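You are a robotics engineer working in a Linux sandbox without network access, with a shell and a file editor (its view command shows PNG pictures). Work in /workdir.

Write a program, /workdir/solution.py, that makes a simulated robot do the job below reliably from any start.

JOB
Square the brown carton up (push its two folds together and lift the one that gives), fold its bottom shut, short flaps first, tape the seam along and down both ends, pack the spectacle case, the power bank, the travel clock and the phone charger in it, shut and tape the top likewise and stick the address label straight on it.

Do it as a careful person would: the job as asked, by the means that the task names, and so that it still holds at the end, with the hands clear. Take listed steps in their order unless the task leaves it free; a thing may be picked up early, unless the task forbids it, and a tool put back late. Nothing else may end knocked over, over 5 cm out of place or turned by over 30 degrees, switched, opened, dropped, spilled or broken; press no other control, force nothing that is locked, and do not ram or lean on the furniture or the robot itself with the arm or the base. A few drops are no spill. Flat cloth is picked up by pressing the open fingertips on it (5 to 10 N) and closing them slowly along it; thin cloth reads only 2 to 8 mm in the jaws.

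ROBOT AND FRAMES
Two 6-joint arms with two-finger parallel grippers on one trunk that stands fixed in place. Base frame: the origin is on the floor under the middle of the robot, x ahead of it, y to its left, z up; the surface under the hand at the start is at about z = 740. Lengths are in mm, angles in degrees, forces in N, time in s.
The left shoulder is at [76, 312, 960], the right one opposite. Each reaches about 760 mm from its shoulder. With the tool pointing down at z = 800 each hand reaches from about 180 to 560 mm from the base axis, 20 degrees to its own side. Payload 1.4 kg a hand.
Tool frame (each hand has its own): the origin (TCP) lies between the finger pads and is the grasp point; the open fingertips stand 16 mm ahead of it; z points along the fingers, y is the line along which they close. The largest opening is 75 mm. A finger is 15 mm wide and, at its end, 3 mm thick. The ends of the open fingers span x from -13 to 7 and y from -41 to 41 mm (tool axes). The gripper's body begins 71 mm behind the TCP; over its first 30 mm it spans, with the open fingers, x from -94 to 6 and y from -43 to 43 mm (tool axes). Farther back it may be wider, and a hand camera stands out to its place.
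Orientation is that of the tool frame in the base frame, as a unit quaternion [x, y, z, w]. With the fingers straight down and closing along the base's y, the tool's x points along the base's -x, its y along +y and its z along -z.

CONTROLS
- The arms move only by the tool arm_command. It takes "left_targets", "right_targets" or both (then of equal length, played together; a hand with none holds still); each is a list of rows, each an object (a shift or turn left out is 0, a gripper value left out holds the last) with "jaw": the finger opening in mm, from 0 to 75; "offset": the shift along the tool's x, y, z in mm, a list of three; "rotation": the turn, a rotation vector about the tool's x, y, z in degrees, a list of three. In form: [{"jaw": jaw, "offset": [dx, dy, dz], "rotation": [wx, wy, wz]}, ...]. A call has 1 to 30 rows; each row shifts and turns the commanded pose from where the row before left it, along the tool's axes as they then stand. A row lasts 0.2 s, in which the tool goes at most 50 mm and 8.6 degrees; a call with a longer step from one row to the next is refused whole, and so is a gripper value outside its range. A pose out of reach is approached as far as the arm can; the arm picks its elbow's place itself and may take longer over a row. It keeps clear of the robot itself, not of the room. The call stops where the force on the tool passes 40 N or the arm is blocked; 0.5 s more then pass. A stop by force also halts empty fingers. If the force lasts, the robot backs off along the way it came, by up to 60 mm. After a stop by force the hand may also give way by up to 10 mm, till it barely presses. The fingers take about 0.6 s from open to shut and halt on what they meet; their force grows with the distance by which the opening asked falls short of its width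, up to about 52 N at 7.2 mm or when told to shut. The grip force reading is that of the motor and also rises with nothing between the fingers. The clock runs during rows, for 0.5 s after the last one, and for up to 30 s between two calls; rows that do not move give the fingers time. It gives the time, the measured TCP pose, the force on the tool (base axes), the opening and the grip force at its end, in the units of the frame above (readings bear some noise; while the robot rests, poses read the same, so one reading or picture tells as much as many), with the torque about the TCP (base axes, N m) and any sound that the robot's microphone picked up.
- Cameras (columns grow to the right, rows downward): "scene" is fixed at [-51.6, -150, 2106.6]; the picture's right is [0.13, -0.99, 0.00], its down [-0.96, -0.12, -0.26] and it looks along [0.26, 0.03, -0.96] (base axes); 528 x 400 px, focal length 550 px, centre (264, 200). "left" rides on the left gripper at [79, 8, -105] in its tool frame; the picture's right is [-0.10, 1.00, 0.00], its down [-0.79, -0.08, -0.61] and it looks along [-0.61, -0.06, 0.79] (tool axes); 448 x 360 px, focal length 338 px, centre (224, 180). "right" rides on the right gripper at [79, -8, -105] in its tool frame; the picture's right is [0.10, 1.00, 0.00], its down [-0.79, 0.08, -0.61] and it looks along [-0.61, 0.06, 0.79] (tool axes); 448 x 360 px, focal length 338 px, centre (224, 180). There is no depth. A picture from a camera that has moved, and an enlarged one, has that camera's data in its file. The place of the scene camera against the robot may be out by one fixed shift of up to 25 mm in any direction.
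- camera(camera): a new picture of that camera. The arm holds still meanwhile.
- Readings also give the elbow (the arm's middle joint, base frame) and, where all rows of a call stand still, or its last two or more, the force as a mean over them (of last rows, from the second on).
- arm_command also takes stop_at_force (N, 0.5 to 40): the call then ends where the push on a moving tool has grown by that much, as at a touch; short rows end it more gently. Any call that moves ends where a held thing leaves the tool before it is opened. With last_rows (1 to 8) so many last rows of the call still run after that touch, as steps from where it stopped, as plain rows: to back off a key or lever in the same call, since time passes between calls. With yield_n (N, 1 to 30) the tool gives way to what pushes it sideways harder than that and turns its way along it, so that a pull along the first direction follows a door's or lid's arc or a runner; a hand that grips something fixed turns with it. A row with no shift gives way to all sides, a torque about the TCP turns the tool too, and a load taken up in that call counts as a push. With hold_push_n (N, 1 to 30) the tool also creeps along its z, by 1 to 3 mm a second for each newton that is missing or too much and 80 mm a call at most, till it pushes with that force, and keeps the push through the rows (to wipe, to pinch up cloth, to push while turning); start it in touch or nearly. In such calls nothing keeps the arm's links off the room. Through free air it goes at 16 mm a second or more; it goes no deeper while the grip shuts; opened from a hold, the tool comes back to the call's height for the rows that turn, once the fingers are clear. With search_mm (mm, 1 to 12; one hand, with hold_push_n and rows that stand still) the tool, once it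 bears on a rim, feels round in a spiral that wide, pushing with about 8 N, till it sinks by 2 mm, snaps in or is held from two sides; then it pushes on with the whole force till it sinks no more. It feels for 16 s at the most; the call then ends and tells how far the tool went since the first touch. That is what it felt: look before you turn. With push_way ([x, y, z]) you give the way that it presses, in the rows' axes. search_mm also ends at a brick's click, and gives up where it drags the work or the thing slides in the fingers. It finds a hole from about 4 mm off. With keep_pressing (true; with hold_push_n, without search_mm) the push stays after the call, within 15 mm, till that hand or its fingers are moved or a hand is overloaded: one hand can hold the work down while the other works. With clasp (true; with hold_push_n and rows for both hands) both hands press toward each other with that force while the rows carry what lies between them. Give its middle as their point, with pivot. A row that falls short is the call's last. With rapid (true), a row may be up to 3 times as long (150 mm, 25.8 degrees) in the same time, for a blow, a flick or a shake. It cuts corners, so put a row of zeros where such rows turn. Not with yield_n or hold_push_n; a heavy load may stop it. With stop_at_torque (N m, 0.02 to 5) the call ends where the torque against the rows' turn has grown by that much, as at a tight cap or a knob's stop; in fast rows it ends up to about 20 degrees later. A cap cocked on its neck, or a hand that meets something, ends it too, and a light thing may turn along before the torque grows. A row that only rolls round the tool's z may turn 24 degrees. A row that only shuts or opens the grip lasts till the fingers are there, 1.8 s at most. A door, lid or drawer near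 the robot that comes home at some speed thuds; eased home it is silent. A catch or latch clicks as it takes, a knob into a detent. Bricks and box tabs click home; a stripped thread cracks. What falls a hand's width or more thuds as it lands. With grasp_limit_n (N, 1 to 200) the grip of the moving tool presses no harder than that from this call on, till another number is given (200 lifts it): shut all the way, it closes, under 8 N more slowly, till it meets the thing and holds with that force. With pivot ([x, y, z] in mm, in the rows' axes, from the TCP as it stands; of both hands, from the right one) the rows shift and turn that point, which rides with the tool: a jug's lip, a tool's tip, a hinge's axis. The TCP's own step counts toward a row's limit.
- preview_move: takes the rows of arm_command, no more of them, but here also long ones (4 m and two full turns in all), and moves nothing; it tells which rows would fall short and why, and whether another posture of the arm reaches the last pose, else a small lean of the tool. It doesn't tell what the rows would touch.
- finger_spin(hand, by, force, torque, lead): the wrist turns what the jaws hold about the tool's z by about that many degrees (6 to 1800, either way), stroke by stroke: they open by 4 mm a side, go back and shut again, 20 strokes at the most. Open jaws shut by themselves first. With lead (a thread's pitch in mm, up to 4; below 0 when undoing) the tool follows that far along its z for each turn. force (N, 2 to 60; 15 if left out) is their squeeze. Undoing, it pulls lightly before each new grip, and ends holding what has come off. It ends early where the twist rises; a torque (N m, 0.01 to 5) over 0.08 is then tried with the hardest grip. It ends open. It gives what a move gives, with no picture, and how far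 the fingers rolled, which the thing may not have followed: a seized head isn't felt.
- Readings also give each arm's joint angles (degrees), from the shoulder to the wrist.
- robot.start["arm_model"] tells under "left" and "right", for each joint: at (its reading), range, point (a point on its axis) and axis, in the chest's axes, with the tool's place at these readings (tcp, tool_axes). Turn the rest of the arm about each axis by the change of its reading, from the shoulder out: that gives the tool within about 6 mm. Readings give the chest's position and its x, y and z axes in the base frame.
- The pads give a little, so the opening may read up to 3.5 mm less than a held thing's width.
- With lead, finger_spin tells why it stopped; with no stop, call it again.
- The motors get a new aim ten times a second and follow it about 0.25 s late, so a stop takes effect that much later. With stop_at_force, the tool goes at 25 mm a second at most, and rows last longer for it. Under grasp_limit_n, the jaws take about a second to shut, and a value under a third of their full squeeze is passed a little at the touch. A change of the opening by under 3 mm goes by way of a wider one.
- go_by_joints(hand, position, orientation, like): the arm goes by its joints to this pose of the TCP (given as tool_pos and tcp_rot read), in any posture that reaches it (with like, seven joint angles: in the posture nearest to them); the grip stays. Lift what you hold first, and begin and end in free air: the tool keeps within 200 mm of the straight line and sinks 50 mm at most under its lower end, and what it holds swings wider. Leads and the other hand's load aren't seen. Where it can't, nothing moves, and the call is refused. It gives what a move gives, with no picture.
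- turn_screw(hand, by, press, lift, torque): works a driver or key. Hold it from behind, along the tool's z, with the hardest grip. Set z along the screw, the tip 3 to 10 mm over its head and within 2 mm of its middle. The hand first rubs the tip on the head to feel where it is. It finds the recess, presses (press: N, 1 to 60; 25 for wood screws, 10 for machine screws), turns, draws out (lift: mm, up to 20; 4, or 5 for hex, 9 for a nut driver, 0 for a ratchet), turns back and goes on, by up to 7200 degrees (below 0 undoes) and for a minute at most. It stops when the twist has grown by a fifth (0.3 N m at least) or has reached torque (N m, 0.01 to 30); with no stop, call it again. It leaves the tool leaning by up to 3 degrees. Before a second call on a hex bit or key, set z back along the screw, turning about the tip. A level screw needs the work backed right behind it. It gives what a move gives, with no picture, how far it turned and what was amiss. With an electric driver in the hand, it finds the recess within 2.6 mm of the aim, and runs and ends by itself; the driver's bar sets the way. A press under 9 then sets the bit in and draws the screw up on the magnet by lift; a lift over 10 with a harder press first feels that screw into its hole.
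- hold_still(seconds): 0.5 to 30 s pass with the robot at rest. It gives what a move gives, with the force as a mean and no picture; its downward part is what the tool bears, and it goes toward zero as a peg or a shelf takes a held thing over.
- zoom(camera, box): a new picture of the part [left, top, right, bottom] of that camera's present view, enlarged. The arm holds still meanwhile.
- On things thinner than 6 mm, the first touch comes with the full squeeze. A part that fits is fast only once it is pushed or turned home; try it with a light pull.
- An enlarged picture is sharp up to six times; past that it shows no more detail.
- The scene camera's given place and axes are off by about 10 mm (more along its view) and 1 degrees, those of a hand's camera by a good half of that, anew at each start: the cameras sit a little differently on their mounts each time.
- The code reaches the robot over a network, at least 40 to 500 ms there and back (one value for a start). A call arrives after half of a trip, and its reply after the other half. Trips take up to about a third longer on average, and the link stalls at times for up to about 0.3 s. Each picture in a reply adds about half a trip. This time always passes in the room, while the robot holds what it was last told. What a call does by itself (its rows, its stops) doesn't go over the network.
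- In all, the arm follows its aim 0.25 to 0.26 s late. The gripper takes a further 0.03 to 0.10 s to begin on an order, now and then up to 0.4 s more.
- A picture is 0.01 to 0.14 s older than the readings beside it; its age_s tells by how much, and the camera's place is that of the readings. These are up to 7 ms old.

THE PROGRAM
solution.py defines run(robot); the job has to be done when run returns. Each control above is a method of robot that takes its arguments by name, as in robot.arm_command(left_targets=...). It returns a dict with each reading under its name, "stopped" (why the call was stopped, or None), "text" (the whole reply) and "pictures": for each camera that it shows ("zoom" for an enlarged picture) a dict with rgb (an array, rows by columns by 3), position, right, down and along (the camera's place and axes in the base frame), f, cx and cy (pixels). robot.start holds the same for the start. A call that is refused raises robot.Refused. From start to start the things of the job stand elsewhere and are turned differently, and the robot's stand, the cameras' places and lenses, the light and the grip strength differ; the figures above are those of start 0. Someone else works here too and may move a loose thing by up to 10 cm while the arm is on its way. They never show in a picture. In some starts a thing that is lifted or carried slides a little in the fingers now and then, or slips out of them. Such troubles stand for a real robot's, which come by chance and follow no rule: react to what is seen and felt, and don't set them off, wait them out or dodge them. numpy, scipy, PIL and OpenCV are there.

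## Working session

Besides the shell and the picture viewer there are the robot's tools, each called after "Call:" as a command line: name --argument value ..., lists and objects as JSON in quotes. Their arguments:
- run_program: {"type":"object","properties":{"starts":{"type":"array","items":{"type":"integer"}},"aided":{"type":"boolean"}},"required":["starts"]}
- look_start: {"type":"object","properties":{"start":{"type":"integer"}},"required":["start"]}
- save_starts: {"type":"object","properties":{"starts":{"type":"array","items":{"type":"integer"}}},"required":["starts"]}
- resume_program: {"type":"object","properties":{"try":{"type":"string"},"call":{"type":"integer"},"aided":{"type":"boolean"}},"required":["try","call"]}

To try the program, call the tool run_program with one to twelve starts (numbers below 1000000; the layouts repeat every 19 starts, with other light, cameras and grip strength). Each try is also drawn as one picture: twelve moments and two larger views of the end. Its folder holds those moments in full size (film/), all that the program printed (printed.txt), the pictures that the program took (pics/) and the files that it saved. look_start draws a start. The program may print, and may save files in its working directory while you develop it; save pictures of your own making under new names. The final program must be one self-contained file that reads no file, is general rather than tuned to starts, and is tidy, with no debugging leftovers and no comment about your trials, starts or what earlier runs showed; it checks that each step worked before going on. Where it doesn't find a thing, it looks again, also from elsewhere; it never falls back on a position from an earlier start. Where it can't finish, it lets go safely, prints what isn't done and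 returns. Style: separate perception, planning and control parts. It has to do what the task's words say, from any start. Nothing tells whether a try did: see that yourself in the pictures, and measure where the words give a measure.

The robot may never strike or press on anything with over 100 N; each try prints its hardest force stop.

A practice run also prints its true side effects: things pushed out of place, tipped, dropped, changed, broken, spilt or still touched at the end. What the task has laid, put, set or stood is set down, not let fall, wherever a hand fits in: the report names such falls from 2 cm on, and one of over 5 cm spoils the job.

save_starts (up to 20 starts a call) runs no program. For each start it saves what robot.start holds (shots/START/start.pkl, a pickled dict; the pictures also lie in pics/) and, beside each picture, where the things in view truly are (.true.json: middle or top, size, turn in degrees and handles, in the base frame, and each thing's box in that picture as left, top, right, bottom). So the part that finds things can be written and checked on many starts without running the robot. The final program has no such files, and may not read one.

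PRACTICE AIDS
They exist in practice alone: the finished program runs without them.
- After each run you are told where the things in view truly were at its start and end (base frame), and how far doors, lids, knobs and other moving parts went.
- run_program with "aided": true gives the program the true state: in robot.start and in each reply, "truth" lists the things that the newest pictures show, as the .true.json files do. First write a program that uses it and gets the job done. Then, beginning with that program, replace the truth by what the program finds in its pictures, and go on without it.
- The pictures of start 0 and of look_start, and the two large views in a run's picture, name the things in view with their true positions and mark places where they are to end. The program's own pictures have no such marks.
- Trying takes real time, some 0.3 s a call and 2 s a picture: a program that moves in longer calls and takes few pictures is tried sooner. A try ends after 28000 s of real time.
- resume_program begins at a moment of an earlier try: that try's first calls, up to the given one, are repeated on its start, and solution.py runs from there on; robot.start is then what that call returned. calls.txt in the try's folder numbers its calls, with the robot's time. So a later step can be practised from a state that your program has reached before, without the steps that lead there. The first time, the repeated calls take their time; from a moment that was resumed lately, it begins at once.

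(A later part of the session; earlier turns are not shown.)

Call:
run_program --starts '[143,153,156,157,158,146,147,148,149,151]' --aided true

```text
start 143: the program ran to its end; ended at 1611 s after 718 calls; force stops 0; side effects: none; picture: runs/115_start143/film.png
truly, at the start (base frame, mm): brown carton middle [300.0, -230.0, 742.0], turned -88.0 degrees; spectacle case middle [283.0, 146.0, 757.0], turned 116.0 degrees; brown carton inside top [255.0, -232.0, 818.0], turned -88.0 degrees; power bank middle [271.0, -17.0, 751.0], turned -13.0 degrees; travel clock middle [429.0, -52.0, 753.0], turned -176.0 degrees; phone charger middle [440.0, 164.0, 754.0], turned -82.0 degrees; address label middle [521.0, 60.0, 815.0], turned -94.0 degrees; brown carton left wall middle [298.0, -195.0, 748.0], turned to 2.0 degrees (shut 90.0, open 0.0); brown carton front bottom flap middle [211.0, -234.0, 742.0], turned to 0.0 degrees (shut 90.0, open 0.0); brown carton left bottom flap middle [213.0, -199.0, 748.0], turned to 0.0 degrees (shut 90.0, open 0.0); brown carton back wall middle [306.0, -380.0, 751.0], turned to 178.0 degrees (shut 90.0, open 0.0); brown carton left top flap middle [383.0, -192.0, 748.0], turned to 0.0 degrees (shut 90.0, open 0.0); brown carton front top flap middle [388.0, -227.0, 742.0], turned to 0.0 degrees (shut 90.0, open 0.0); brown carton back bottom flap middle [217.0, -384.0, 751.0], turned to 0.0 degrees (shut 90.0, open 0.0); brown carton back top flap middle [394.0, -376.0, 751.0], turned to 0.0 degrees (shut 90.0, open 0.0); brown carton right wall middle [307.0, -415.0, 744.0], turned to 2.0 degrees (shut 90.0, open 0.0)
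truly, at the end (base frame, mm): brown carton middle [476.0, -128.0, 792.0], turned -89.0 degrees; address label middle [371.0, -119.0, 845.0], turned -179.0 degrees; brown carton right top flap middle [400.0, -203.0, 839.0], turned to 89.9 degrees (shut 90.0, open 0.0); brown carton right wall middle [400.0, -241.0, 792.0], turned to 89.6 degrees (shut 90.0, open 0.0); brown carton back top flap middle [360.0, -130.0, 843.0], turned to 90.2 degrees (shut 90.0, open 0.0); brown carton back wall middle [322.0, -130.0, 792.0], turned to 90.4 degrees (shut 90.0, open 0.0); carton leaflet middle [564.0, -310.0, 883.0], turned -91.0 degrees; brown carton front top flap middle [438.0, -129.0, 843.0], turned to 90.1 degrees (shut 90.0, open 0.0); brown carton left top flap middle [399.0, -56.0, 839.0], turned to 89.9 degrees (shut 90.0, open 0.0); red tape gun middle [441.0, -661.0, 769.0], turned -11.0 degrees
truly, parts that move: brown carton left wall turns from 90 (shut) to 0 (open) degrees: 2 at the start, 2 to 135 on the way, 89.6 at the end; brown carton front bottom flap turns from 90 (shut) to 0 (open) degrees: 0 at the start, 0 to 90.6 on the way, 90 at the end; brown carton left bottom flap turns from 90 (shut) to 0 (open) degrees: 0 at the start, 0 to 155.5 on the way, 89.7 at the end; brown carton back wall turns from 90 (shut) to 0 (open) degrees: 178 at the start, 45 to 178 on the way, 90.4 at the end; brown carton left top flap turns from 90 (shut) to 0 (open) degrees: 0 at the start, 0 to 138.6 on the way, 89.9 at the end; brown carton front top flap turns from 90 (shut) to 0 (open) degrees: 0 at the start, -3 to 90.3 on the way, 90.1 at the end; brown carton back bottom flap turns from 90 (shut) to 0 (open) degrees: 0 at the start, 0 to 90.5 on the way,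 90 at the end; brown carton back top flap turns from 90 (shut) to 0 (open) degrees: 0 at the start, 0 to 90.3 on the way, 90.2 at the end
1@51 2@80 3@124 4@141 5@178 6@191 7@223 8@245 9@324 10@342 11@355 12@401 13@447 14@492 15@539 16@569 17@593 18@651 19@666 20@687 21@711 22@716 23@718 real 1726 cpu 211

start 153: the program ran to its end; ended at 1601 s after 732 calls; force stops 0; side effects: none; picture: runs/115_start153/film.png
truly, at the start (base frame, mm): spectacle case middle [398.0, 141.0, 757.0], turned -165.0 degrees; brown carton inside top [395.0, -245.0, 818.0], turned -90.0 degrees; power bank middle [323.0, 7.0, 751.0], turned 71.0 degrees; travel clock middle [463.0, -38.0, 753.0], turned -99.0 degrees; phone charger middle [500.0, 135.0, 754.0], turned 37.0 degrees; address label middle [610.0, 20.0, 815.0], turned -90.0 degrees; brown carton left bottom flap middle [355.0, -210.0, 748.0], turned to 0.0 degrees (shut 90.0, open 0.0); brown carton front bottom flap middle [351.0, -245.0, 742.0], turned to 0.0 degrees (shut 90.0, open 0.0); brown carton back bottom flap middle [351.0, -395.0, 751.0], turned to 0.0 degrees (shut 90.0, open 0.0); brown carton left wall middle [440.0, -210.0, 748.0], turned to 2.0 degrees (shut 90.0, open 0.0); brown carton back wall middle [440.0, -395.0, 751.0], turned to 178.0 degrees (shut 90.0, open 0.0); brown carton left top flap middle [525.0, -210.0, 748.0], turned to 0.0 degrees (shut 90.0, open 0.0); brown carton front top flap middle [529.0, -245.0, 742.0], turned to 0.0 degrees (shut 90.0, open 0.0); brown carton back top flap middle [529.0, -395.0, 751.0], turned to 0.0 degrees (shut 90.0, open 0.0); carton leaflet middle [668.0, -310.0, 883.0], turned -90.0 degrees
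truly, at the end (base frame, mm): brown carton middle [487.0, -124.0, 792.0], turned -89.0 degrees; address label middle [385.0, -116.0, 846.0], turned -179.0 degrees; brown carton right top flap middle [411.0, -200.0, 837.0], turned to 92.6 degrees (shut 90.0, open 0.0); brown carton right wall middle [412.0, -239.0, 792.0], turned to 89.1 degrees (shut 90.0, open 0.0); brown carton back top flap middle [372.0, -129.0, 843.0], turned to 90.3 degrees (shut 90.0, open 0.0); brown carton back wall middle [334.0, -129.0, 792.0], turned to 90.9 degrees (shut 90.0, open 0.0); brown carton front top flap middle [449.0, -125.0, 843.0], turned to 90.2 degrees (shut 90.0, open 0.0); brown carton left top flap middle [410.0, -53.0, 839.0], turned to 90.0 degrees (shut 90.0, open 0.0); red tape gun middle [479.0, -649.0, 769.0], turned 7.0 degrees; carton leaflet middle [668.0, -310.0, 883.0], turned -90.0 degrees
truly, parts that move: brown carton left bottom flap turns from 90 (shut) to 0 (open) degrees: 0 at the start, 0 to 151.9 on the way, 89.7 at the end; brown carton front bottom flap turns from 90 (shut) to 0 (open) degrees: 0 at the start, 0 to 90.6 on the way, 90 at the end; brown carton back bottom flap turns from 90 (shut) to 0 (open) degrees: 0 at the start, 0 to 90.6 on the way, 90 at the end; brown carton left wall turns from 90 (shut) to 0 (open) degrees: 2 at the start, 2 to 135 on the way, 89.1 at the end; brown carton back wall turns from 90 (shut) to 0 (open) degrees: 178 at the start, 45 to 178 on the way, 90.9 at the end; brown carton left top flap turns from 90 (shut) to 0 (open) degrees: 0 at the start, 0 to 138.5 on the way, 90 at the end; brown carton front top flap turns from 90 (shut) to 0 (open) degrees: 0 at the start, -2.2 to 90.4 on the way, 90.2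 at the end; brown carton back top flap turns from 90 (shut) to 0 (open) degrees: 0 at the start, -1.9 to 90.5 on the way, 90.3 at the end
1@52 2@81 3@132 4@151 5@188 6@201 7@233 8@253 9@323 10@335 11@349 12@397 13@446 14@507 15@568 16@587 17@608 18@667 19@683 20@702 21@725 22@730 23@732 real 1668 cpu 203

start 156: the program ran to its end; ended at 1772 s after 775 calls; force stops 0; side effects: none; picture: runs/115_start156/film.png
truly, at the start (base frame, mm): spectacle case middle [428.0, 152.0, 757.0], turned -109.0 degrees; brown carton inside top [326.0, -250.0, 818.0], turned -101.0 degrees; power bank middle [299.0, -6.0, 751.0], turned 149.0 degrees; travel clock middle [418.0, -35.0, 753.0], turned 119.0 degrees; phone charger middle [609.0, 191.0, 754.0], turned -96.0 degrees; address label middle [589.0, 67.0, 815.0], turned -86.0 degrees; brown carton left wall middle [376.0, -225.0, 748.0], turned to 2.0 degrees (shut 90.0, open 0.0); brown carton left bottom flap middle [293.0, -208.0, 748.0], turned to 0.0 degrees (shut 90.0, open 0.0); brown carton front bottom flap middle [282.0, -242.0, 742.0], turned to 0.0 degrees (shut 90.0, open 0.0); brown carton left top flap middle [460.0, -241.0, 748.0], turned to 0.0 degrees (shut 90.0, open 0.0); brown carton front top flap middle [457.0, -276.0, 742.0], turned to 0.0 degrees (shut 90.0, open 0.0); brown carton back wall middle [340.0, -406.0, 751.0], turned to 178.0 degrees (shut 90.0, open 0.0); carton leaflet middle [598.0, -236.0, 883.0], turned -87.0 degrees; brown carton back bottom flap middle [253.0, -389.0, 751.0], turned to 0.0 degrees (shut 90.0, open 0.0); brown carton back top flap middle [427.0, -423.0, 751.0], turned to 0.0 degrees (shut 90.0, open 0.0); brown carton right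 wall middle [333.0, -441.0, 744.0], turned to 2.0 degrees (shut 90.0, open 0.0)
truly, at the end (base frame, mm): brown carton middle [493.0, -117.0, 792.0], turned -88.0 degrees; address label middle [383.0, -107.0, 845.0], turned -177.0 degrees; brown carton right top flap middle [419.0, -191.0, 837.0], turned to 92.8 degrees (shut 90.0, open 0.0); brown carton right wall middle [419.0, -229.0, 792.0], turned to 91.4 degrees (shut 90.0, open 0.0); brown carton back top flap middle [377.0, -117.0, 843.0], turned to 90.3 degrees (shut 90.0, open 0.0); brown carton back wall middle [339.0, -118.0, 792.0], turned to 88.6 degrees (shut 90.0, open 0.0); brown carton front top flap middle [455.0, -118.0, 843.0], turned to 90.2 degrees (shut 90.0, open 0.0); red tape gun middle [459.0, -577.0, 769.0], turned -7.0 degrees; carton leaflet middle [604.0, -237.0, 883.0], turned -87.0 degrees; brown carton left top flap middle [413.0, -44.0, 839.0], turned to 90.0 degrees (shut 90.0, open 0.0)
truly, parts that move: brown carton left wall turns from 90 (shut) to 0 (open) degrees: 2 at the start, 2 to 135 on the way, 91.4 at the end; brown carton left bottom flap turns from 90 (shut) to 0 (open) degrees: 0 at the start, 0 to 155.8 on the way, 89.7 at the end; brown carton front bottom flap turns from 90 (shut) to 0 (open) degrees: 0 at the start, -0.1 to 90.5 on the way, 90 at the end; brown carton left top flap turns from 90 (shut) to 0 (open) degrees: 0 at the start, 0 to 138.6 on the way, 90 at the end; brown carton front top flap turns from 90 (shut) to 0 (open) degrees: 0 at the start, -1.4 to 90.4 on the way, 90.2 at the end; brown carton back wall turns from 90 (shut) to 0 (open) degrees: 178 at the start, 45 to 178 on the way, 88.6 at the end; brown carton back bottom flap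 turns from 90 (shut) to 0 (open) degrees: 0 at the start, 0 to 90.5 on the way, 90 at the end; brown carton back top flap turns from 90 (shut) to 0 (open) degrees: 0 at the start, 0 to 90.4 on the way, 90.3 at the end
1@51 2@80 3@118 4@136 5@165 6@178 7@197 8@216 <268> Setback: an arm fell short of its way
<273> Setback: stopped in row 4 (left hand): the arm was blocked (arm near the other arm); the commanded pose is now the measured one
<280> Setback: stopped in row 4 (left hand): the arm was blocked (arm near the other arm); the commanded pose is now the measured one
9@370 10@383 11@397 12@438 13@478 14@521 15@564 16@608 17@630 18@712 19@727 20@747 21@768 22@773 23@775 real 1828 cpu 224

start 157: the program ran to its end; ended at 233 s after 131 calls; force stops 0; side effects: none; picture: runs/115_start157/film.png
truly, at the start (base frame, mm): spectacle case middle [461.0, 238.0, 757.0], turned -118.0 degrees; brown carton inside top [375.0, -224.0, 818.0], turned -105.0 degrees; power bank middle [452.0, 32.0, 751.0], turned -114.0 degrees; travel clock middle [332.0, 158.0, 753.0], turned 22.0 degrees; phone charger middle [466.0, 133.0, 754.0], turned -9.0 degrees; address label middle [606.0, 150.0, 815.0], turned -81.0 degrees; brown carton front bottom flap middle [332.0, -212.0, 742.0], turned to 0.0 degrees (shut 90.0, open 0.0); brown carton left bottom flap middle [345.0, -180.0, 748.0], turned to 0.0 degrees (shut 90.0, open 0.0); brown carton back bottom flap middle [292.0, -357.0, 751.0], turned to 0.0 degrees (shut 90.0, open 0.0); brown carton left wall middle [427.0, -202.0, 748.0], turned to 2.0 degrees (shut 90.0, open 0.0); brown carton back wall middle [378.0, -381.0, 751.0], turned to 178.0 degrees (shut 90.0, open 0.0); brown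 carton left top flap middle [509.0, -225.0, 748.0], turned to 0.0 degrees (shut 90.0, open 0.0); brown carton front top flap middle [503.0, -260.0, 742.0], turned to 0.0 degrees (shut 90.0, open 0.0); brown carton back top flap middle [463.0, -404.0, 751.0], turned to 0.0 degrees (shut 90.0, open 0.0); carton leaflet middle [657.0, -279.0, 883.0], turned -90.0 degrees
truly, at the end (base frame, mm): brown carton middle [418.0, -236.0, 742.0], turned -105.0 degrees; spectacle case middle [461.0, 238.0, 757.0], turned -118.0 degrees; brown carton inside top [375.0, -224.0, 818.0], turned -105.0 degrees; power bank middle [312.0, 259.0, 751.0], turned -88.0 degrees; phone charger middle [466.0, 133.0, 754.0], turned -9.0 degrees; address label middle [606.0, 150.0, 815.0], turned -81.0 degrees; brown carton right bottom flap middle [286.0, -392.0, 744.0], turned to -0.0 degrees (shut 90.0, open 0.0); brown carton back bottom flap middle [292.0, -357.0, 751.0], turned to 0.0 degrees (shut 90.0, open 0.0); brown carton back wall middle [378.0, -381.0, 751.0], turned to 178.0 degrees (shut 90.0, open 0.0); brown carton left bottom flap middle [345.0, -180.0, 748.0], turned to 0.0 degrees (shut 90.0, open 0.0); brown carton front bottom flap middle [332.0, -212.0, 742.0], turned to 0.0 degrees (shut 90.0, open 0.0); brown carton left wall middle [427.0, -202.0, 748.0], turned to 2.0 degrees (shut 90.0, open 0.0); brown carton right top flap middle [450.0, -437.0, 744.0], turned to -0.0 degrees (shut 90.0, open 0.0); brown carton back top flap middle [463.0, -404.0, 751.0], turned to 0.0 degrees (shut 90.0, open 0.0); brown carton left top flap middle [509.0, -225.0, 748.0], turned to 0.0 degrees (shut 90.0, open 0.0); brown carton front top flap middle [503.0, -260.0, 742.0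], turned to 0.0 degrees (shut 90.0, open 0.0)
truly, parts that move: brown carton front bottom flap turns from 90 (shut) to 0 (open) degrees: 0 at the start, 0 to 0 on the way, 0 at the end; brown carton left bottom flap turns from 90 (shut) to 0 (open) degrees: 0 at the start, 0 to 0 on the way, 0 at the end; brown carton back bottom flap turns from 90 (shut) to 0 (open) degrees: 0 at the start, 0 to 0 on the way, 0 at the end; brown carton left wall turns from 90 (shut) to 0 (open) degrees: 2 at the start, 2 to 2 on the way, 2 at the end; brown carton back wall turns from 90 (shut) to 0 (open) degrees: 178 at the start, 178 to 178 on the way, 178 at the end; brown carton left top flap turns from 90 (shut) to 0 (open) degrees: 0 at the start, 0 to 0 on the way, 0 at the end; brown carton front top flap turns from 90 (shut) to 0 (open) degrees: 0 at the start, 0 to 0 on the way, 0 at the end; brown carton back top flap turns from 90 (shut) to 0 (open) degrees: 0 at the start, 0 to 0 on the way, 0 at the end
1@51 2@80 3@100 <106> Setback: the right arm cannot take the pose that is needed [from: ] [to: r0J6=-135]
<111> Setback: the right arm cannot take the pose that is needed [from: ] [to: r0J6=-136]
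<116> Setback: the right arm cannot take the pose that is needed [from: ] [to: r0J6=-137]
<121> Setback: the right arm cannot take the pose that is needed [from: ] [to: r0J6=-136]
<126> Setback: the right arm cannot take the pose that is needed [from: ] [to: r0J6=-135]
<131> Setback: the right arm cannot take the pose that is needed [from: ] [to: r0J6=-135]
FAIL 3 laying the tape gun ready 131 Setback('the right arm cannot take the pose that is needed [from: ] [to: r0J6=-135]')
real 263 cpu 54

start 158: the program ran to its end; ended at 1551 s after 682 calls; force stops 0; side effects: none; picture: runs/115_start158/film.png
truly, at the start (base frame, mm): spectacle case middle [343.0, 205.0, 757.0], turned -122.0 degrees; brown carton inside top [395.0, -145.0, 818.0], turned -90.0 degrees; power bank middle [301.0, 35.0, 751.0], turned -4.0 degrees; travel clock middle [444.0, 99.0, 753.0], turned -10.0 degrees; phone charger middle [460.0, 14.0, 754.0], turned -93.0 degrees; address label middle [610.0, 120.0, 815.0], turned -90.0 degrees; brown carton front bottom flap middle [351.0, -145.0, 742.0], turned to 0.0 degrees (shut 90.0, open 0.0); brown carton left bottom flap middle [355.0, -110.0, 748.0], turned to 0.0 degrees (shut 90.0, open 0.0); brown carton back bottom flap middle [351.0, -295.0, 751.0], turned to 0.0 degrees (shut 90.0, open 0.0); brown carton left wall middle [440.0, -110.0, 748.0], turned to 2.0 degrees (shut 90.0, open 0.0); brown carton back wall middle [440.0, -295.0, 751.0], turned to 178.0 degrees (shut 90.0, open 0.0); brown carton front top flap middle [529.0, -145.0, 742.0], turned to 0.0 degrees (shut 90.0, open 0.0); brown carton left top flap middle [525.0, -110.0, 748.0], turned to 0.0 degrees (shut 90.0, open 0.0);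 brown carton back top flap middle [529.0, -295.0, 751.0], turned to 0.0 degrees (shut 90.0, open 0.0); carton leaflet middle [669.0, -210.0, 883.0], turned -90.0 degrees; red tape gun middle [478.0, -543.0, 769.0], turned 5.0 degrees
truly, at the end (base frame, mm): brown carton middle [495.0, -127.0, 792.0], turned -90.0 degrees; address label middle [387.0, -117.0, 845.0], turned -179.0 degrees; brown carton right top flap middle [419.0, -201.0, 839.0], turned to 89.9 degrees (shut 90.0, open 0.0); brown carton right wall middle [419.0, -239.0, 792.0], turned to 89.9 degrees (shut 90.0, open 0.0); brown carton back top flap middle [380.0, -127.0, 843.0], turned to 90.2 degrees (shut 90.0, open 0.0); brown carton back wall middle [342.0, -127.0, 792.0], turned to 90.1 degrees (shut 90.0, open 0.0); brown carton front top flap middle [457.0, -127.0, 843.0], turned to 90.1 degrees (shut 90.0, open 0.0); red tape gun middle [476.0, -539.0, 769.0], turned 6.0 degrees; brown carton left top flap middle [418.0, -53.0, 839.0], turned to 89.9 degrees (shut 90.0, open 0.0)
truly, parts that move: brown carton front bottom flap turns from 90 (shut) to 0 (open) degrees: 0 at the start, 0 to 90.7 on the way, 90 at the end; brown carton left bottom flap turns from 90 (shut) to 0 (open) degrees: 0 at the start, 0 to 157.2 on the way, 89.7 at the end; brown carton back bottom flap turns from 90 (shut) to 0 (open) degrees: 0 at the start, 0 to 90.7 on the way, 90 at the end; brown carton left wall turns from 90 (shut) to 0 (open) degrees: 2 at the start, 2 to 135 on the way, 89.9 at the end; brown carton back wall turns from 90 (shut) to 0 (open) degrees: 178 at the start, 45 to 178 on the way, 90.1 at the end; brown carton front top flap turns from 90 (shut) to 0 (open) degrees: 0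 at the start, -0.9 to 90.3 on the way, 90.1 at the end; brown carton left top flap turns from 90 (shut) to 0 (open) degrees: 0 at the start, 0 to 138.6 on the way, 89.9 at the end; brown carton back top flap turns from 90 (shut) to 0 (open) degrees: 0 at the start, -0.9 to 90.3 on the way, 90.2 at the end
1@49 2@78 3@125 4@143 5@173 6@186 7@218 8@236 9@308 10@320 11@333 12@379 13@422 14@466 15@509 16@540 17@560 18@618 19@632 20@652 21@675 22@680 23@682 real 1588 cpu 172

start 146: the program ran to its end; ended at 1622 s after 763 calls; force stops 0; side effects: none; picture: runs/115_start146/film.png
truly, at the start (base frame, mm): spectacle case middle [377.0, 145.0, 757.0], turned -88.0 degrees; brown carton inside top [420.0, -214.0, 818.0], turned -90.0 degrees; power bank middle [359.0, -1.0, 751.0], turned -166.0 degrees; travel clock middle [492.0, 5.0, 753.0], turned 170.0 degrees; phone charger middle [503.0, 162.0, 754.0], turned -113.0 degrees; address label middle [608.0, 130.0, 815.0], turned -71.0 degrees; brown carton left bottom flap middle [379.0, -179.0, 748.0], turned to 0.0 degrees (shut 90.0, open 0.0); brown carton front bottom flap middle [376.0, -215.0, 742.0], turned to 0.0 degrees (shut 90.0, open 0.0); brown carton left wall middle [464.0, -179.0, 748.0], turned to 2.0 degrees (shut 90.0, open 0.0); brown carton back bottom flap middle [377.0, -364.0, 751.0], turned to 0.0 degrees (shut 90.0, open 0.0); brown carton back wall middle [466.0, -364.0, 751.0], turned to 178.0 degrees (shut 90.0, open 0.0); brown carton right bottom flap middle [381.0, -400.0, 744.0], turned to -0.0 degrees (shut 90.0, open 0.0); brown carton left top flap middle [549.0, -178.0, 748.0], turned to 0.0 degrees (shut 90.0, open 0.0); brown carton front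 top flap middle [553.0, -213.0, 742.0], turned to 0.0 degrees (shut 90.0, open 0.0); brown carton right wall middle [466.0, -399.0, 744.0], turned to 2.0 degrees (shut 90.0, open 0.0); brown carton back top flap middle [554.0, -363.0, 751.0], turned to 0.0 degrees (shut 90.0, open 0.0)
truly, at the end (base frame, mm): brown carton middle [494.0, -117.0, 792.0], turned -89.0 degrees; address label middle [387.0, -110.0, 845.0], turned -179.0 degrees; brown carton right top flap middle [419.0, -193.0, 837.0], turned to 92.7 degrees (shut 90.0, open 0.0); brown carton right wall middle [420.0, -231.0, 792.0], turned to 89.8 degrees (shut 90.0, open 0.0); brown carton back top flap middle [379.0, -120.0, 843.0], turned to 90.3 degrees (shut 90.0, open 0.0); brown carton back wall middle [341.0, -121.0, 792.0], turned to 90.2 degrees (shut 90.0, open 0.0); brown carton front top flap middle [456.0, -118.0, 843.0], turned to 90.3 degrees (shut 90.0, open 0.0); brown carton left top flap middle [416.0, -45.0, 839.0], turned to 90.3 degrees (shut 90.0, open 0.0); red tape gun middle [561.0, -575.0, 769.0], turned 9.0 degrees; carton leaflet middle [672.0, -260.0, 883.0], turned -91.0 degrees
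truly, parts that move: brown carton left bottom flap turns from 90 (shut) to 0 (open) degrees: 0 at the start, 0 to 156.4 on the way, 89.7 at the end; brown carton front bottom flap turns from 90 (shut) to 0 (open) degrees: 0 at the start, -0.3 to 90.6 on the way, 90 at the end; brown carton left wall turns from 90 (shut) to 0 (open) degrees: 2 at the start, 2 to 135 on the way, 89.8 at the end; brown carton back bottom flap turns from 90 (shut) to 0 (open) degrees: 0 at the start, 0 to 90.6 on the way, 90 at the end; brown carton back wall turns from 90 (shut) to 0 (open) degrees: 178 at the start, 45 to 178 on the way, 90.2 at the end; brown carton right bottom flap turns from 90 (shut) to 0 (open) degrees: -0 at the start, -0 to 153.5 on the way, 89.7 at the end; brown carton left top flap turns from 90 (shut) to 0 (open) degrees: 0 at the start, 0 to 138.5 on the way, 90.3 at the end; brown carton front top flap turns from 90 (shut) to 0 (open) degrees: 0 at the start, -0.5 to 90.5 on the way, 90.3 at the end
1@50 2@79 3@117 4@138 5@167 6@181 7@212 8@231 <250> Setback: stopped in row 3 (right hand): the held thing left the tool; the commanded pose is now the measured one
9@344 10@357 11@372 12@430 <440> Setback: stopped in row 1 (left hand): the held thing left the tool; the commanded pose is now the measured one
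13@489 14@532 15@574 16@592 17@611 18@671 19@687 20@708 21@756 22@761 23@763 real 1669 cpu 198

start 147: the program ran to its end; ended at 1862 s after 720 calls; force stops 0; side effects: none; picture: runs/115_start147/film.png
truly, at the start (base frame, mm): brown carton middle [305.0, -81.0, 742.0], turned -86.0 degrees; spectacle case middle [244.0, 323.0, 757.0], turned -154.0 degrees; brown carton inside top [260.0, -84.0, 818.0], turned -86.0 degrees; power bank middle [243.0, 127.0, 751.0], turned 67.0 degrees; travel clock middle [343.0, 134.0, 753.0], turned -175.0 degrees; phone charger middle [366.0, 260.0, 754.0], turned 108.0 degrees; address label middle [472.0, 150.0, 815.0], turned -80.0 degrees; brown carton left wall middle [303.0, -46.0, 748.0], turned to 2.0 degrees (shut 90.0, open 0.0); brown carton left top flap middle [387.0, -40.0, 748.0], turned to 0.0 degrees (shut 90.0, open 0.0); brown carton front top flap middle [393.0, -75.0, 742.0], turned to 0.0 degrees (shut 90.0, open 0.0); brown carton left bottom flap middle [218.0, -51.0, 748.0], turned to 0.0 degrees (shut 90.0, open 0.0); brown carton back wall middle [314.0, -230.0, 751.0], turned to 178.0 degrees (shut 90.0, open 0.0); brown carton front bottom flap middle [216.0, -87.0, 742.0], turned to 0.0 degrees (shut 90.0, open 0.0); brown carton back top flap middle [403.0, -225.0, 751.0], turned to 0.0 degrees (shut 90.0, open 0.0); brown carton back bottom flap middle [226.0, -236.0, 751.0], turned to 0.0 degrees (shut 90.0, open 0.0); carton leaflet middle [563.0, -166.0, 883.0], turned -87.0 degrees
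truly, at the end (base frame, mm): brown carton middle [468.0, -124.0, 792.0], turned -89.0 degrees; address label middle [361.0, -120.0, 845.0], turned -179.0 degrees; brown carton right top flap middle [393.0, -199.0, 839.0], turned to 90.0 degrees (shut 90.0, open 0.0); brown carton right wall middle [394.0, -237.0, 792.0], turned to 90.0 degrees (shut 90.0, open 0.0); red tape gun middle [414.0, -470.0, 769.0], turned 6.0 degrees; brown carton back top flap middle [353.0, -126.0, 843.0], turned to 90.3 degrees (shut 90.0, open 0.0); brown carton back wall middle [315.0, -127.0, 792.0], turned to 90.0 degrees (shut 90.0, open 0.0); brown carton front top flap middle [430.0, -125.0, 843.0], turned to 90.3 degrees (shut 90.0, open 0.0); brown carton left top flap middle [390.0, -52.0, 837.0], turned to 94.0 degrees (shut 90.0, open 0.0); carton leaflet middle [563.0, -166.0, 883.0], turned -87.0 degrees; label feeder middle [498.0, 154.0, 777.0], turned -80.0 degrees; brown carton left wall middle [389.0, -14.0, 792.0], turned to 90.0 degrees (shut 90.0, open 0.0)
truly, parts that move: brown carton left wall turns from 90 (shut) to 0 (open) degrees: 2 at the start, 2 to 135.1 on the way, 90 at the end; brown carton left top flap turns from 90 (shut) to 0 (open) degrees: 0 at the start, 0 to 155.7 on the way, 94 at the end; brown carton front top flap turns from 90 (shut) to 0 (open) degrees: 0 at the start, -2.3 to 90.6 on the way, 90.3 at the end; brown carton left bottom flap turns from 90 (shut) to 0 (open) degrees: 0 at the start, 0 to 154.1 on the way, 89.7 at the end; brown carton back wall turns from 90 (shut) to 0 (open) degrees: 178 at the start, 45 to 178 on the way, 90 at the end; brown carton front bottom flap turns from 90 (shut) to 0 (open) degrees: 0 at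 the start, 0 to 90.7 on the way, 90 at the end; brown carton back top flap turns from 90 (shut) to 0 (open) degrees: 0 at the start, -10.9 to 90.6 on the way, 90.3 at the end; brown carton back bottom flap turns from 90 (shut) to 0 (open) degrees: 0 at the start, 0 to 90.7 on the way, 90 at the end
1@52 2@81 3@114 4@133 5@163 6@187 7@206 8@224 9@296 10@309 11@322 12@374 13@418 14@475 15@528 16@559 17@578 <630> Setback: stopped in row 1 (right hand): the held thing left the tool; the commanded pose is now the measured one
18@651 19@665 20@686 21@713 22@718 23@720 real 1877 cpu 269

start 148: the program ran to its end; ended at 1714 s after 736 calls; force stops 0; side effects: none; picture: runs/115_start148/film.png
truly, at the start (base frame, mm): spectacle case middle [285.0, 133.0, 757.0], turned -29.0 degrees; brown carton inside top [295.0, -245.0, 818.0], turned -90.0 degrees; travel clock middle [400.0, -81.0, 753.0], turned 34.0 degrees; phone charger middle [400.0, 153.0, 754.0], turned 34.0 degrees; address label middle [510.0, 20.0, 815.0], turned -90.0 degrees; brown carton left wall middle [340.0, -210.0, 748.0], turned to 2.0 degrees (shut 90.0, open 0.0); brown carton back wall middle [340.0, -395.0, 751.0], turned to 178.0 degrees (shut 90.0, open 0.0); brown carton front top flap middle [429.0, -245.0, 742.0], turned to 0.0 degrees (shut 90.0, open 0.0); brown carton front bottom flap middle [251.0, -245.0, 742.0], turned to 0.0 degrees (shut 90.0, open 0.0); brown carton left top flap middle [425.0, -210.0, 748.0], turned to 0.0 degrees (shut 90.0, open 0.0); brown carton left bottom flap middle [255.0, -210.0, 748.0], turned to 0.0 degrees (shut 90.0, open 0.0); brown carton back top flap middle [429.0, -395.0, 751.0], turned to 0.0 degrees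 (shut 90.0, open 0.0); carton leaflet middle [568.0, -310.0, 883.0], turned -90.0 degrees; brown carton back bottom flap middle [251.0, -395.0, 751.0], turned to 0.0 degrees (shut 90.0, open 0.0); red tape gun middle [378.0, -643.0, 769.0], turned 5.0 degrees; label feeder middle [536.0, 20.0, 777.0], turned -90.0 degrees
truly, at the end (base frame, mm): brown carton middle [467.0, -151.0, 792.0], turned -90.0 degrees; address label middle [363.0, -158.0, 846.0], turned -179.0 degrees; brown carton right top flap middle [391.0, -225.0, 837.0], turned to 92.7 degrees (shut 90.0, open 0.0); brown carton right wall middle [391.0, -263.0, 792.0], turned to 89.8 degrees (shut 90.0, open 0.0); brown carton back top flap middle [352.0, -152.0, 843.0], turned to 90.3 degrees (shut 90.0, open 0.0); brown carton back wall middle [314.0, -152.0, 792.0], turned to 90.2 degrees (shut 90.0, open 0.0); brown carton front top flap middle [429.0, -151.0, 843.0], turned to 90.2 degrees (shut 90.0, open 0.0); carton leaflet middle [568.0, -310.0, 883.0], turned -90.0 degrees; brown carton left top flap middle [390.0, -78.0, 839.0], turned to 90.0 degrees (shut 90.0, open 0.0); red tape gun middle [379.0, -643.0, 769.0], turned 6.0 degrees; brown carton left wall middle [390.0, -39.0, 792.0], turned to 89.8 degrees (shut 90.0, open 0.0)
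truly, parts that move: brown carton left wall turns from 90 (shut) to 0 (open) degrees: 2 at the start, 2 to 135.1 on the way, 89.8 at the end; brown carton back wall turns from 90 (shut) to 0 (open) degrees: 178 at the start, 45 to 178 on the way, 90.2 at the end; brown carton front top flap turns from 90 (shut) to 0 (open) degrees: 0 at the start, -1.3 to 90.5 on the way, 90.2 at the end; brown carton front bottom flap turns from 90 (shut) to 0 (open) degrees: 0 at the start, -0.2 to 90.7 on the way, 90 at the end; brown carton left top flap turns from 90 (shut) to 0 (open) degrees: 0 at the start, 0 to 138.5 on the way, 90 at the end; brown carton left bottom flap turns from 90 (shut) to 0 (open) degrees: 0 at the start, 0 to 157.5 on the way, 89.7 at the end; brown carton back top flap turns from 90 (shut) to 0 (open) degrees: 0 at the start, 0 to 90.5 on the way, 90.3 at the end; brown carton back bottom flap turns from 90 (shut) to 0 (open) degrees: 0 at the start, 0 to 90.6 on the way, 90 at the end
1@97 2@126 3@159 4@180 5@210 6@223 7@255 8@273 9@342 10@354 11@367 12@443 13@485 14@516 15@560 16@592 17@612 18@676 19@688 20@707 21@729 22@734 23@736 real 1805 cpu 278

start 149: the program ran to its end; ended at 1724 s after 672 calls; force stops 0; side effects: none; picture: runs/115_start149/film.png
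truly, at the start (base frame, mm): spectacle case middle [288.0, 232.0, 757.0], turned 174.0 degrees; brown carton inside top [295.0, -195.0, 818.0], turned -90.0 degrees; power bank middle [216.0, 51.0, 751.0], turned 1.0 degrees; travel clock middle [511.0, 181.0, 753.0], turned -37.0 degrees; phone charger middle [401.0, 166.0, 754.0], turned -56.0 degrees; address label middle [510.0, 70.0, 815.0], turned -90.0 degrees; brown carton left wall middle [340.0, -160.0, 748.0], turned to 2.0 degrees (shut 90.0, open 0.0); brown carton left top flap middle [425.0, -160.0, 748.0], turned to 0.0 degrees (shut 90.0, open 0.0); brown carton front top flap middle [429.0, -195.0, 742.0], turned to 0.0 degrees (shut 90.0, open 0.0); brown carton left bottom flap middle [255.0, -160.0, 748.0], turned to 0.0 degrees (shut 90.0, open 0.0); brown carton front bottom flap middle [251.0, -195.0, 742.0], turned to 0.0 degrees (shut 90.0, open 0.0); carton leaflet middle [568.0, -260.0, 883.0], turned -90.0 degrees; brown carton back wall middle [340.0, -345.0, 751.0], turned to 178.0 degrees (shut 90.0, open 0.0); brown carton back top flap middle [429.0, -345.0, 751.0], turned to 0.0 degrees (shut 90.0, open 0.0); brown carton back bottom flap middle [251.0, -345.0, 751.0], turned to 0.0 degrees (shut 90.0, open 0.0); label feeder middle [536.0, 70.0, 777.0], turned -90.0 degrees
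truly, at the end (base frame, mm): brown carton middle [480.0, -120.0, 792.0], turned -89.0 degrees; address label middle [373.0, -120.0, 845.0], turned -180.0 degrees; brown carton right top flap middle [404.0, -195.0, 837.0], turned to 92.8 degrees (shut 90.0, open 0.0); brown carton right wall middle [404.0, -233.0, 792.0], turned to 89.9 degrees (shut 90.0, open 0.0); brown carton back top flap middle [365.0, -121.0, 843.0], turned to 90.3 degrees (shut 90.0, open 0.0); brown carton back wall middle [326.0, -122.0, 792.0], turned to 90.1 degrees (shut 90.0, open 0.0); red tape gun middle [381.0, -590.0, 769.0], turned 5.0 degrees; brown carton front top flap middle [442.0, -120.0, 843.0], turned to 90.3 degrees (shut 90.0, open 0.0); carton leaflet middle [568.0, -260.0, 883.0], turned -90.0 degrees; brown carton left top flap middle [402.0, -47.0, 839.0], turned to 90.2 degrees (shut 90.0, open 0.0)
truly, parts that move: brown carton left wall turns from 90 (shut) to 0 (open) degrees: 2 at the start, 2 to 135 on the way, 89.9 at the end; brown carton left top flap turns from 90 (shut) to 0 (open) degrees: 0 at the start, 0 to 138.5 on the way, 90.2 at the end; brown carton front top flap turns from 90 (shut) to 0 (open) degrees: 0 at the start, -1.3 to 90.5 on the way, 90.3 at the end; brown carton left bottom flap turns from 90 (shut) to 0 (open) degrees: 0 at the start, 0 to 155.4 on the way, 89.7 at the end; brown carton front bottom flap turns from 90 (shut) to 0 (open) degrees: 0 at the start, -0.1 to 90.6 on the way, 90 at the end; brown carton back wall turns from 90 (shut) to 0 (open) degrees: 178 at the start, 45 to 178 on the way, 90.1 at the end; brown carton back top flap turns from 90 (shut) to 0 (open) degrees: 0 at the start, -0.5 to 90.5 on the way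, 90.3 at the end; brown carton back bottom flap turns from 90 (shut) to 0 (open) degrees: 0 at the start, 0 to 90.6 on the way, 90 at the end
1@51 2@80 3@102 4@120 5@154 6@167 7@198 8@217 9@289 10@302 11@315 12@375 13@417 14@464 15@505 16@523 17@543 18@603 19@618 20@637 21@664 22@670 23@672 real 1745 cpu 234

start 151: the program ran to its end; ended at 1662 s after 660 calls; force stops 0; side effects: none; picture: runs/115_start151/film.png
truly, at the start (base frame, mm): brown carton middle [291.0, -139.0, 742.0], turned -80.0 degrees; brown carton inside top [247.0, -147.0, 818.0], turned -80.0 degrees; power bank middle [264.0, 95.0, 751.0], turned -160.0 degrees; travel clock middle [389.0, 119.0, 753.0], turned -149.0 degrees; phone charger middle [381.0, 346.0, 754.0], turned -49.0 degrees; address label middle [535.0, 215.0, 815.0], turned -94.0 degrees; brown carton left wall middle [286.0, -105.0, 748.0], turned to 2.0 degrees (shut 90.0, open 0.0); brown carton left top flap middle [369.0, -90.0, 748.0], turned to 0.0 degrees (shut 90.0, open 0.0); brown carton front top flap middle [379.0, -124.0, 742.0], turned to 0.0 degrees (shut 90.0, open 0.0); brown carton left bottom flap middle [202.0, -119.0, 748.0], turned to 0.0 degrees (shut 90.0, open 0.0); brown carton front bottom flap middle [204.0, -154.0, 742.0], turned to 0.0 degrees (shut 90.0, open 0.0); brown carton back wall middle [316.0, -287.0, 751.0], turned to 178.0 degrees (shut 90.0, open 0.0); carton leaflet middle [559.0, -191.0, 883.0], turned -91.0 degrees; brown carton back top flap middle [404.0, -272.0, 751.0], turned to 0.0 degrees (shut 90.0, open 0.0); brown carton back bottom flap middle [229.0, -302.0, 751.0], turned to 0.0 degrees (shut 90.0, open 0.0); brown carton right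 wall middle [322.0, -322.0, 744.0], turned to 2.0 degrees (shut 90.0, open 0.0)
truly, at the end (base frame, mm): brown carton middle [476.0, -120.0, 792.0], turned -89.0 degrees; address label middle [366.0, -113.0, 845.0], turned -180.0 degrees; brown carton right top flap middle [400.0, -196.0, 839.0], turned to 89.9 degrees (shut 90.0, open 0.0); brown carton right wall middle [401.0, -234.0, 792.0], turned to 89.7 degrees (shut 90.0, open 0.0); red tape gun middle [368.0, -507.0, 769.0], turned 10.0 degrees; brown carton back top flap middle [360.0, -123.0, 843.0], turned to 90.2 degrees (shut 90.0, open 0.0); brown carton back wall middle [322.0, -124.0, 792.0], turned to 90.3 degrees (shut 90.0, open 0.0); brown carton front top flap middle [438.0, -121.0, 843.0], turned to 90.2 degrees (shut 90.0, open 0.0); carton leaflet middle [559.0, -191.0, 883.0], turned -91.0 degrees; brown carton left top flap middle [398.0, -48.0, 839.0], turned to 89.9 degrees (shut 90.0, open 0.0); label feeder middle [560.0, 213.0, 777.0], turned -94.0 degrees
truly, parts that move: brown carton left wall turns from 90 (shut) to 0 (open) degrees: 2 at the start, 2 to 135 on the way, 89.7 at the end; brown carton left top flap turns from 90 (shut) to 0 (open) degrees: 0 at the start, 0 to 138.7 on the way, 89.9 at the end; brown carton front top flap turns from 90 (shut) to 0 (open) degrees: 0 at the start, -5.1 to 90.3 on the way, 90.2 at the end; brown carton left bottom flap turns from 90 (shut) to 0 (open) degrees: 0 at the start, 0 to 154.7 on the way, 89.7 at the end; brown carton front bottom flap turns from 90 (shut) to 0 (open) degrees: 0 at the start, 0 to 90.6 on the way, 90 at the end; brown carton back wall turns from 90 (shut) to 0 (open) degrees: 178 at the start, 45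 to 178 on the way, 90.3 at the end; brown carton back top flap turns from 90 (shut) to 0 (open) degrees: 0 at the start, 0 to 90.3 on the way, 90.2 at the end; brown carton back bottom flap turns from 90 (shut) to 0 (open) degrees: 0 at the start, -4.9 to 90.5 on the way, 90 at the end
1@48 2@78 3@114 4@131 5@160 6@173 7@205 8@223 9@292 10@304 11@317 12@366 13@413 14@444 15@491 16@522 17@543 18@596 19@611 20@631 21@653 22@658 23@660 real 1647 cpu 204
```

```bash
cd /workdir; dev/f 115 157 78 112 230; sed -n '/def shift_gun/,/def fold/p' src/70_job.py; sed -n '/def strain/,/def route/p' src/50_planning.py; sed -n '/^def descend/,/^def \|^class /p' src/10_geometry.py; grep -n -A6 "^def gun_grip" src/55_movements.py
```

```text
# 79 values [-0.7 0.1 0.2 1.8 -1. -1.7 5.2 4.6 -1.9 -0.1 0.1 0. -5.6 -0.4 -1.8 0.5 0.2 0.1 2.5 -0. -2. 0.4 -3.8 -10.4 0. 0. -0.3 -5.7 -6.4 -2.8]
# 79 edge 0.57 0.17
# 79 edge 0.83 0.24
# 79 edge 0.76 0.25
# 79 table 250.0 320.0 -840.0
# 79 spot tape gun 0.5 588,-561/-138 err 49.6,42.1/-138.0
# 79 spot spectacle case 0.9 454,232/-28 err -7.1,-5.5/-0.3
# 79 spot power bank 0.9 445,30/-24 err -7.4,-2.3/0.1
# 79 spot travel clock 0.9 324,155/24 err -8.5,-2.8/2.1
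# 79 spot address label 0.9 595,148/10 err -11.5,-1.8/0.8
# 79 matches 0.92 456,122/81 err -10.1,-10.9/-0.5 0.89 455,123/-97 err -10.5,-10.3/1.6
# 79 spot phone charger 0.9 456,122/81 err -10.1,-10.9/-0.5
# 79 station (415, -122, 1.5) -122 310
# 80 DONE 1 clock 128.5 real 132.2 cpu 14.2
# 80 STEP 2 making room
# 81 shift plan power bank [1.4 1.7]
# 84 spot power bank 1.1 442,32/-24 err -10.3,-0.3/0.1
# 90 grasp [-0.6 -0.8 -1.7]
# 91 spot power bank 0.9 442,32/-23 err -10.5,-0.3/0.6
# 96 set down [-1.8 1.5 6.8] 51.5
# 100 DONE 2 clock 164.8 real 166.3 cpu 17.6
# 100 STEP 3 laying the tape gun ready
# 103 spot tape gun 0.1 592,-556/-136 err 54.1,46.6/-135.6
# 106 spot tape gun 0.9 590,-624/105 err 51.5,-21.3/105.1
# 106 SETBACK the right arm cannot take the pose that is needed [from: ] [to: r0J6=-135] | ready_gun:2529 shift_gun:2507 pick_up:2195 hover:2059
# 111 carton 0.92 390,-312/-14.5 c1.2 f[0 0 0 0] err [-8.7 -3.8 -0.3] | c418,-236,742 y-105 t0
# 111 SETBACK the right arm cannot take the pose that is needed [from: ] [to: r0J6=-136] | ready_gun:2529 shift_gun:2507 pick_up:2195 hover:2059
    def shift_gun(self, pose_for, settings, paths_for=lambda pose: []):
        """Lifts the gun a little and lays it down at the best of the poses that some settings give."""
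        def way_for(tilt, roll, last_roll, **others):
            return gun_grip(tilt, roll), gun_grip(tilt, last_roll), pose_for(**others)

        def paths(**chosen):
            grip, last_grip, pose = way_for(**chosen)
            return {self.right: [Aim(at, Gun.JAW).moved(up * UP) for at in (self.gun.pose @ grip, pose @ last_grip)
                                 for up in (0, self.HOVER)] + paths_for(pose)}

        def plan():
            chosen, _ = self.planner.best(paths, dict(tilt=(0, 15), roll=(0, 10), last_roll=(0, 6), **settings),
                                          lambda **chosen: self.gun_crowding(way_for(**chosen)[2]),
                                          ignore=(self.gun.name,), touching=('table',), alone=True)
            dbg('gun shift', chosen, _)
            return way_for(**chosen)

        _, last_grip, pose = self.pick_up(self.right, self.gun, plan)
        self.set_down(self.right, self.gun, last_grip, pose)

    def gun_crowding(self, pose):
        centres, radii = place(pose, Gun.SPHERES[:, :3]), Gun.SPHERES[:, 3]
        flat = on_table(self.carton.x, self.carton.y, self.carton.yaw)
        others = [self.leaflet, DECK, *self.planner.obstacles['right side'],
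                  Box(on_table(*self.station), vec(130, 250, 200)), Box(flat, vec(110, Squaring.FOLD + 85, 200))]
        return (shortfall(self.table.room([place(pose, Gun.MASS_CENTRE)]), 40)
                + max(reach_to(-1, (pose @ Taping.GRIP)[:, 3]) - 495, 0) ** 2 / 100
                + shortfall(min((box.distance(centres) - radii).min() for box in others), 25))

    def ready_gun(self, tolerance=1):
        """Turns the gun on the table, if need be, so that the wrist can take it the way round that taping needs."""
        def taking(pose):
            return [Aim(pose @ Taping.GRIP, Gun.JAW).moved(up * UP) for up in (0, self.HOVER)]

        def pose_for(x, y, turned):
            return shift(x, y) @ self.gun.pose @ shift(*Gun.ROLL) @ rz(turned) @ shift(*-vec(*Gun.ROLL))

        strain = self.planner.strain({self.right: taking(self.gun.pose)}, (self.gun.name,), ('table',), alone=True)
        if strain + self.gun_crowding(self.gun.pose) > tolerance:
            self.shift_gun(pose_for, dict(x=(0, 60), y=(0, 60), turned=(20, 30)),
                           lambda pose: taking(pose) + taking(shift(10, -10) @ pose @ rz(-3)))

    def return_gun(self):
        """Lays the gun back as it was found."""
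        for _ in range(3):
            self.inspect(self.right, self.gun)
            distance, angle = apart(self.gun.pose @ shift(*Gun.MASS_CENTRE), self.gun_home @ shift(*Gun.MASS_CENTRE))
            if distance < 20 and angle < 10:
                return
            self.shift_gun(lambda: self.gun_home, {})
        raise Setback('the tape gun does not stay in its place')

    def fold(self, folding):
    def strain(self, paths, ignore=(), touching=(), alone=False):
        """A cost for following aims, given for one arm or for both: 0 with room to spare all round."""
        cost, joints, commands, jaws = 0.0, {}, {}, {}
        for arm, aims in paths.items():
            poses = np.array([aim.pose for aim in aims])
            joints[arm] = arm.solve(poses)
            jaws[arm] = max(arm.width if aim.jaw is None else aim.jaw for aim in aims)
            effort = arm.effort_for(joints[arm], [aim.force for aim in aims], aims[0].at)
            commands[arm] = arm.commands_for(joints[arm], effort)
            margin = np.min([arm.margin(joints[arm]), range_left(commands[arm]) + 2,
                             range_left(joints_for(arm.side, poses)) + 5])
            gap = self.room_gap(arm, joints[arm], jaws[arm], ignore, touching).min()
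            cost += max(8 - margin, 0) ** 2 / 8 + 10 * max(3 - margin, 0) + shortfall(gap, 12)
        if not alone:
            arm = next(iter(paths))
            other = self.other(arm)
            commands.setdefault(other, other.command)
            cost += shortfall(self.arm_gap(arm, joints[arm], jaws[arm], joints.get(other), jaws.get(other)).min(), 16)
        gap = self.guard_gap(commands, jaws)
        return cost + shortfall(gap, 16) + 3 * max(8 - gap, 0)

    def best(self, paths_for, settings, penalty=None, **allowances):
        """Chooses the settings of a movement, each given as name: (usual value, spread), for the least strain."""
        usual, spread = np.array(list(settings.values()), float).T

        def chosen(away):
            return dict(zip(settings, usual + away * spread))

        def cost(away):
            return ((away ** 2 + away ** 4).sum() + (penalty(**chosen(away)) if penalty else 0)
                    + self.strain(paths_for(**chosen(away)), **allowances))

        def search():
            away, least = descend(cost, 0 * usual, 1, 20 * len(usual) + 20, self.rng, enough=0.3)
            return away if least < 0.5 else minimize(cost, away, method='BFGS', options=dict(maxiter=14, eps=0.01)).x

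        away = search()
        if cost(away) > 8:
            away = min(away, search(), search(), key=cost)
        return chosen(away), cost(away)

    def look_postures(self, arm, targets, eye, spread, border=None):
        """Free postures whose hand camera is near an eye point and looks at some points, with a cost for each.

        With a border (a value of y) the arm keeps to its side of that instead of minding the other arm.
        """
        eyes = eye + spread * self.rng.normal(size=(1500, 3))
        towards = targets.mean(axis=0) - eyes
        cameras = facing(eyes, towards, self.rng.normal(size=eyes.shape)) @ rx(self.rng.uniform(-17, -6, len(eyes)))
        joints = arm.solve(cameras @ inv(arm.camera))
        good = np.flatnonzero((arm.margin(joints) > 5) & reads_well(joints) & (norm(towards, axis=1) > 200))[:150]
        centres, radii = arm.spheres(joints[good], OPEN)
        aside = (self.arm_gap(arm, joints[good], OPEN) if border is None
                 else (arm.side * (centres[..., 1] - border) - radii).min(axis=-1))
        good = good[(aside > 20) & (self.room_gap(arm, joints[good], OPEN) > 28)]
        local = (targets - eyes[good, None]) @ cameras[good, :3, :3]
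        out, down = np.abs(local[..., 0] / local[..., 2]), local[..., 1] / local[..., 2]
        past_fingers = (down < np.maximum(out - 0.5, -0.2)) | (out < 0.2) & (down < 0.33)
        unseen = 1 - (past_fingers & (out < 0.62) & (down > -0.5)).mean(axis=1)
        return joints[good], norm(eyes[good] - eye, axis=1) + 0.4 * norm(joints[good] - arm.joints, axis=1) + 200 * unseen

    def look_posture(self, arm, targets, eye, border=None):
        joints, costs = np.zeros((0, 6)), np.zeros(0)
        for spread in (35, 70, 120, 200, 200, 300):
            more = self.look_postures(arm, np.atleast_2d(targets), eye, spread, border)
            joints, costs = np.vstack([joints, more[0]]), np.r_[costs, more[1]]
            if len(joints) >= (10 if spread < 200 else 1):
                return joints[costs.argmin()]
        raise Setback(f'the {arm.name} camera has no place to look from')

    def varied_look_postures(self, arm, target, count):
        """Postures that look at a target and differ as much as can be, in a short round trip."""
        pool = np.vstack([self.look_postures(arm, target + 40 * self.rng.normal(size=(1, 3)),
                                             vec(300, 200 * arm.side, 1050), 130, -40)[0] for _ in range(8)])
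        chosen = [arm.joints]
        for _ in range(count):
            chosen.append(pool[cdist(pool, chosen).min(axis=1).argmax()])
        tour = [chosen.pop(0)]
        while chosen:
            tour.append(chosen.pop(cdist(tour[-1:], chosen).argmin()))
        return tour[1:]

    def way_out(self, arm):
        """A straight shift of the tool, upward if it can be, that takes the arm away from what it is close to."""
        ways = unit(np.vstack([UP, -arm.pose[:3, 2], UP + self.rng.normal(size=(80, 3))]))
        joints = arm.solve(np.array([[shift(*reach * way) @ arm.pose for reach in (8, 20, 40, 65)] for way in ways]))
        gaps = np.minimum([self.room_gap(arm, joints), self.arm_gap(arm, joints)], 25)
        merits = gaps.sum(axis=(0, 2)) + 40 * ways[:, 2] + 20 * np.minimum(arm.margin(joints).min(axis=1) - 3, 0)
        return 65 * ways[merits.argmax()]

    def free_together(self, goals, jaw):
        """Whether both arms can go straight to their goals at the same time."""
        shares = np.linspace(0, 1, 40)[:, None]
        (arm, own), (other, theirs) = [(arm, arm.joints + shares * (goal - arm.joints)) for arm, goal in goals.items()]
        gaps = (self.room_gap(arm, own, jaw), self.room_gap(other, theirs, jaw), self.arm_gap(arm, own, jaw, theirs, jaw))
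        return all(gap.min() > min(20, gap[0] - 1, gap[-1] - 1) for gap in gaps)

    def route(self, arm, goal, jaw=None):
def descend(cost, start, spread, trials, rng, enough=-np.inf):
    """Searches for a low cost by random steps that grow smaller; returns the values and their cost."""
    best, least = start, cost(start)
    for step in np.geomspace(1, 0.06, trials):
        if least < enough:
            break
        trial = best + step * spread * rng.normal(size=len(start))
        best, least = min((best, least), (trial, cost(trial)), key=lambda pair: pair[1])
    return best, least


def robust_fit(residuals, start, spread, scales):
252:def gun_grip(tilt, roll=0.0, turned=False):
253-    """The tool's pose in the gun's frame for a grip on the handle. Turned, the fingers' narrow side faces the roll."""
254-    x, z = (-195, Gun.MIDDLE - 7) if turned else (-208 - 0.6 * max(tilt, 0), Gun.MIDDLE - 2)
255-    return shift(x, 30.8, z + 0.2 * abs(roll)) @ rz(2.2 + 180 * turned) @ rx(roll) @ ry(tilt) @ DOWN
256-
257-
258-class Taping:
```

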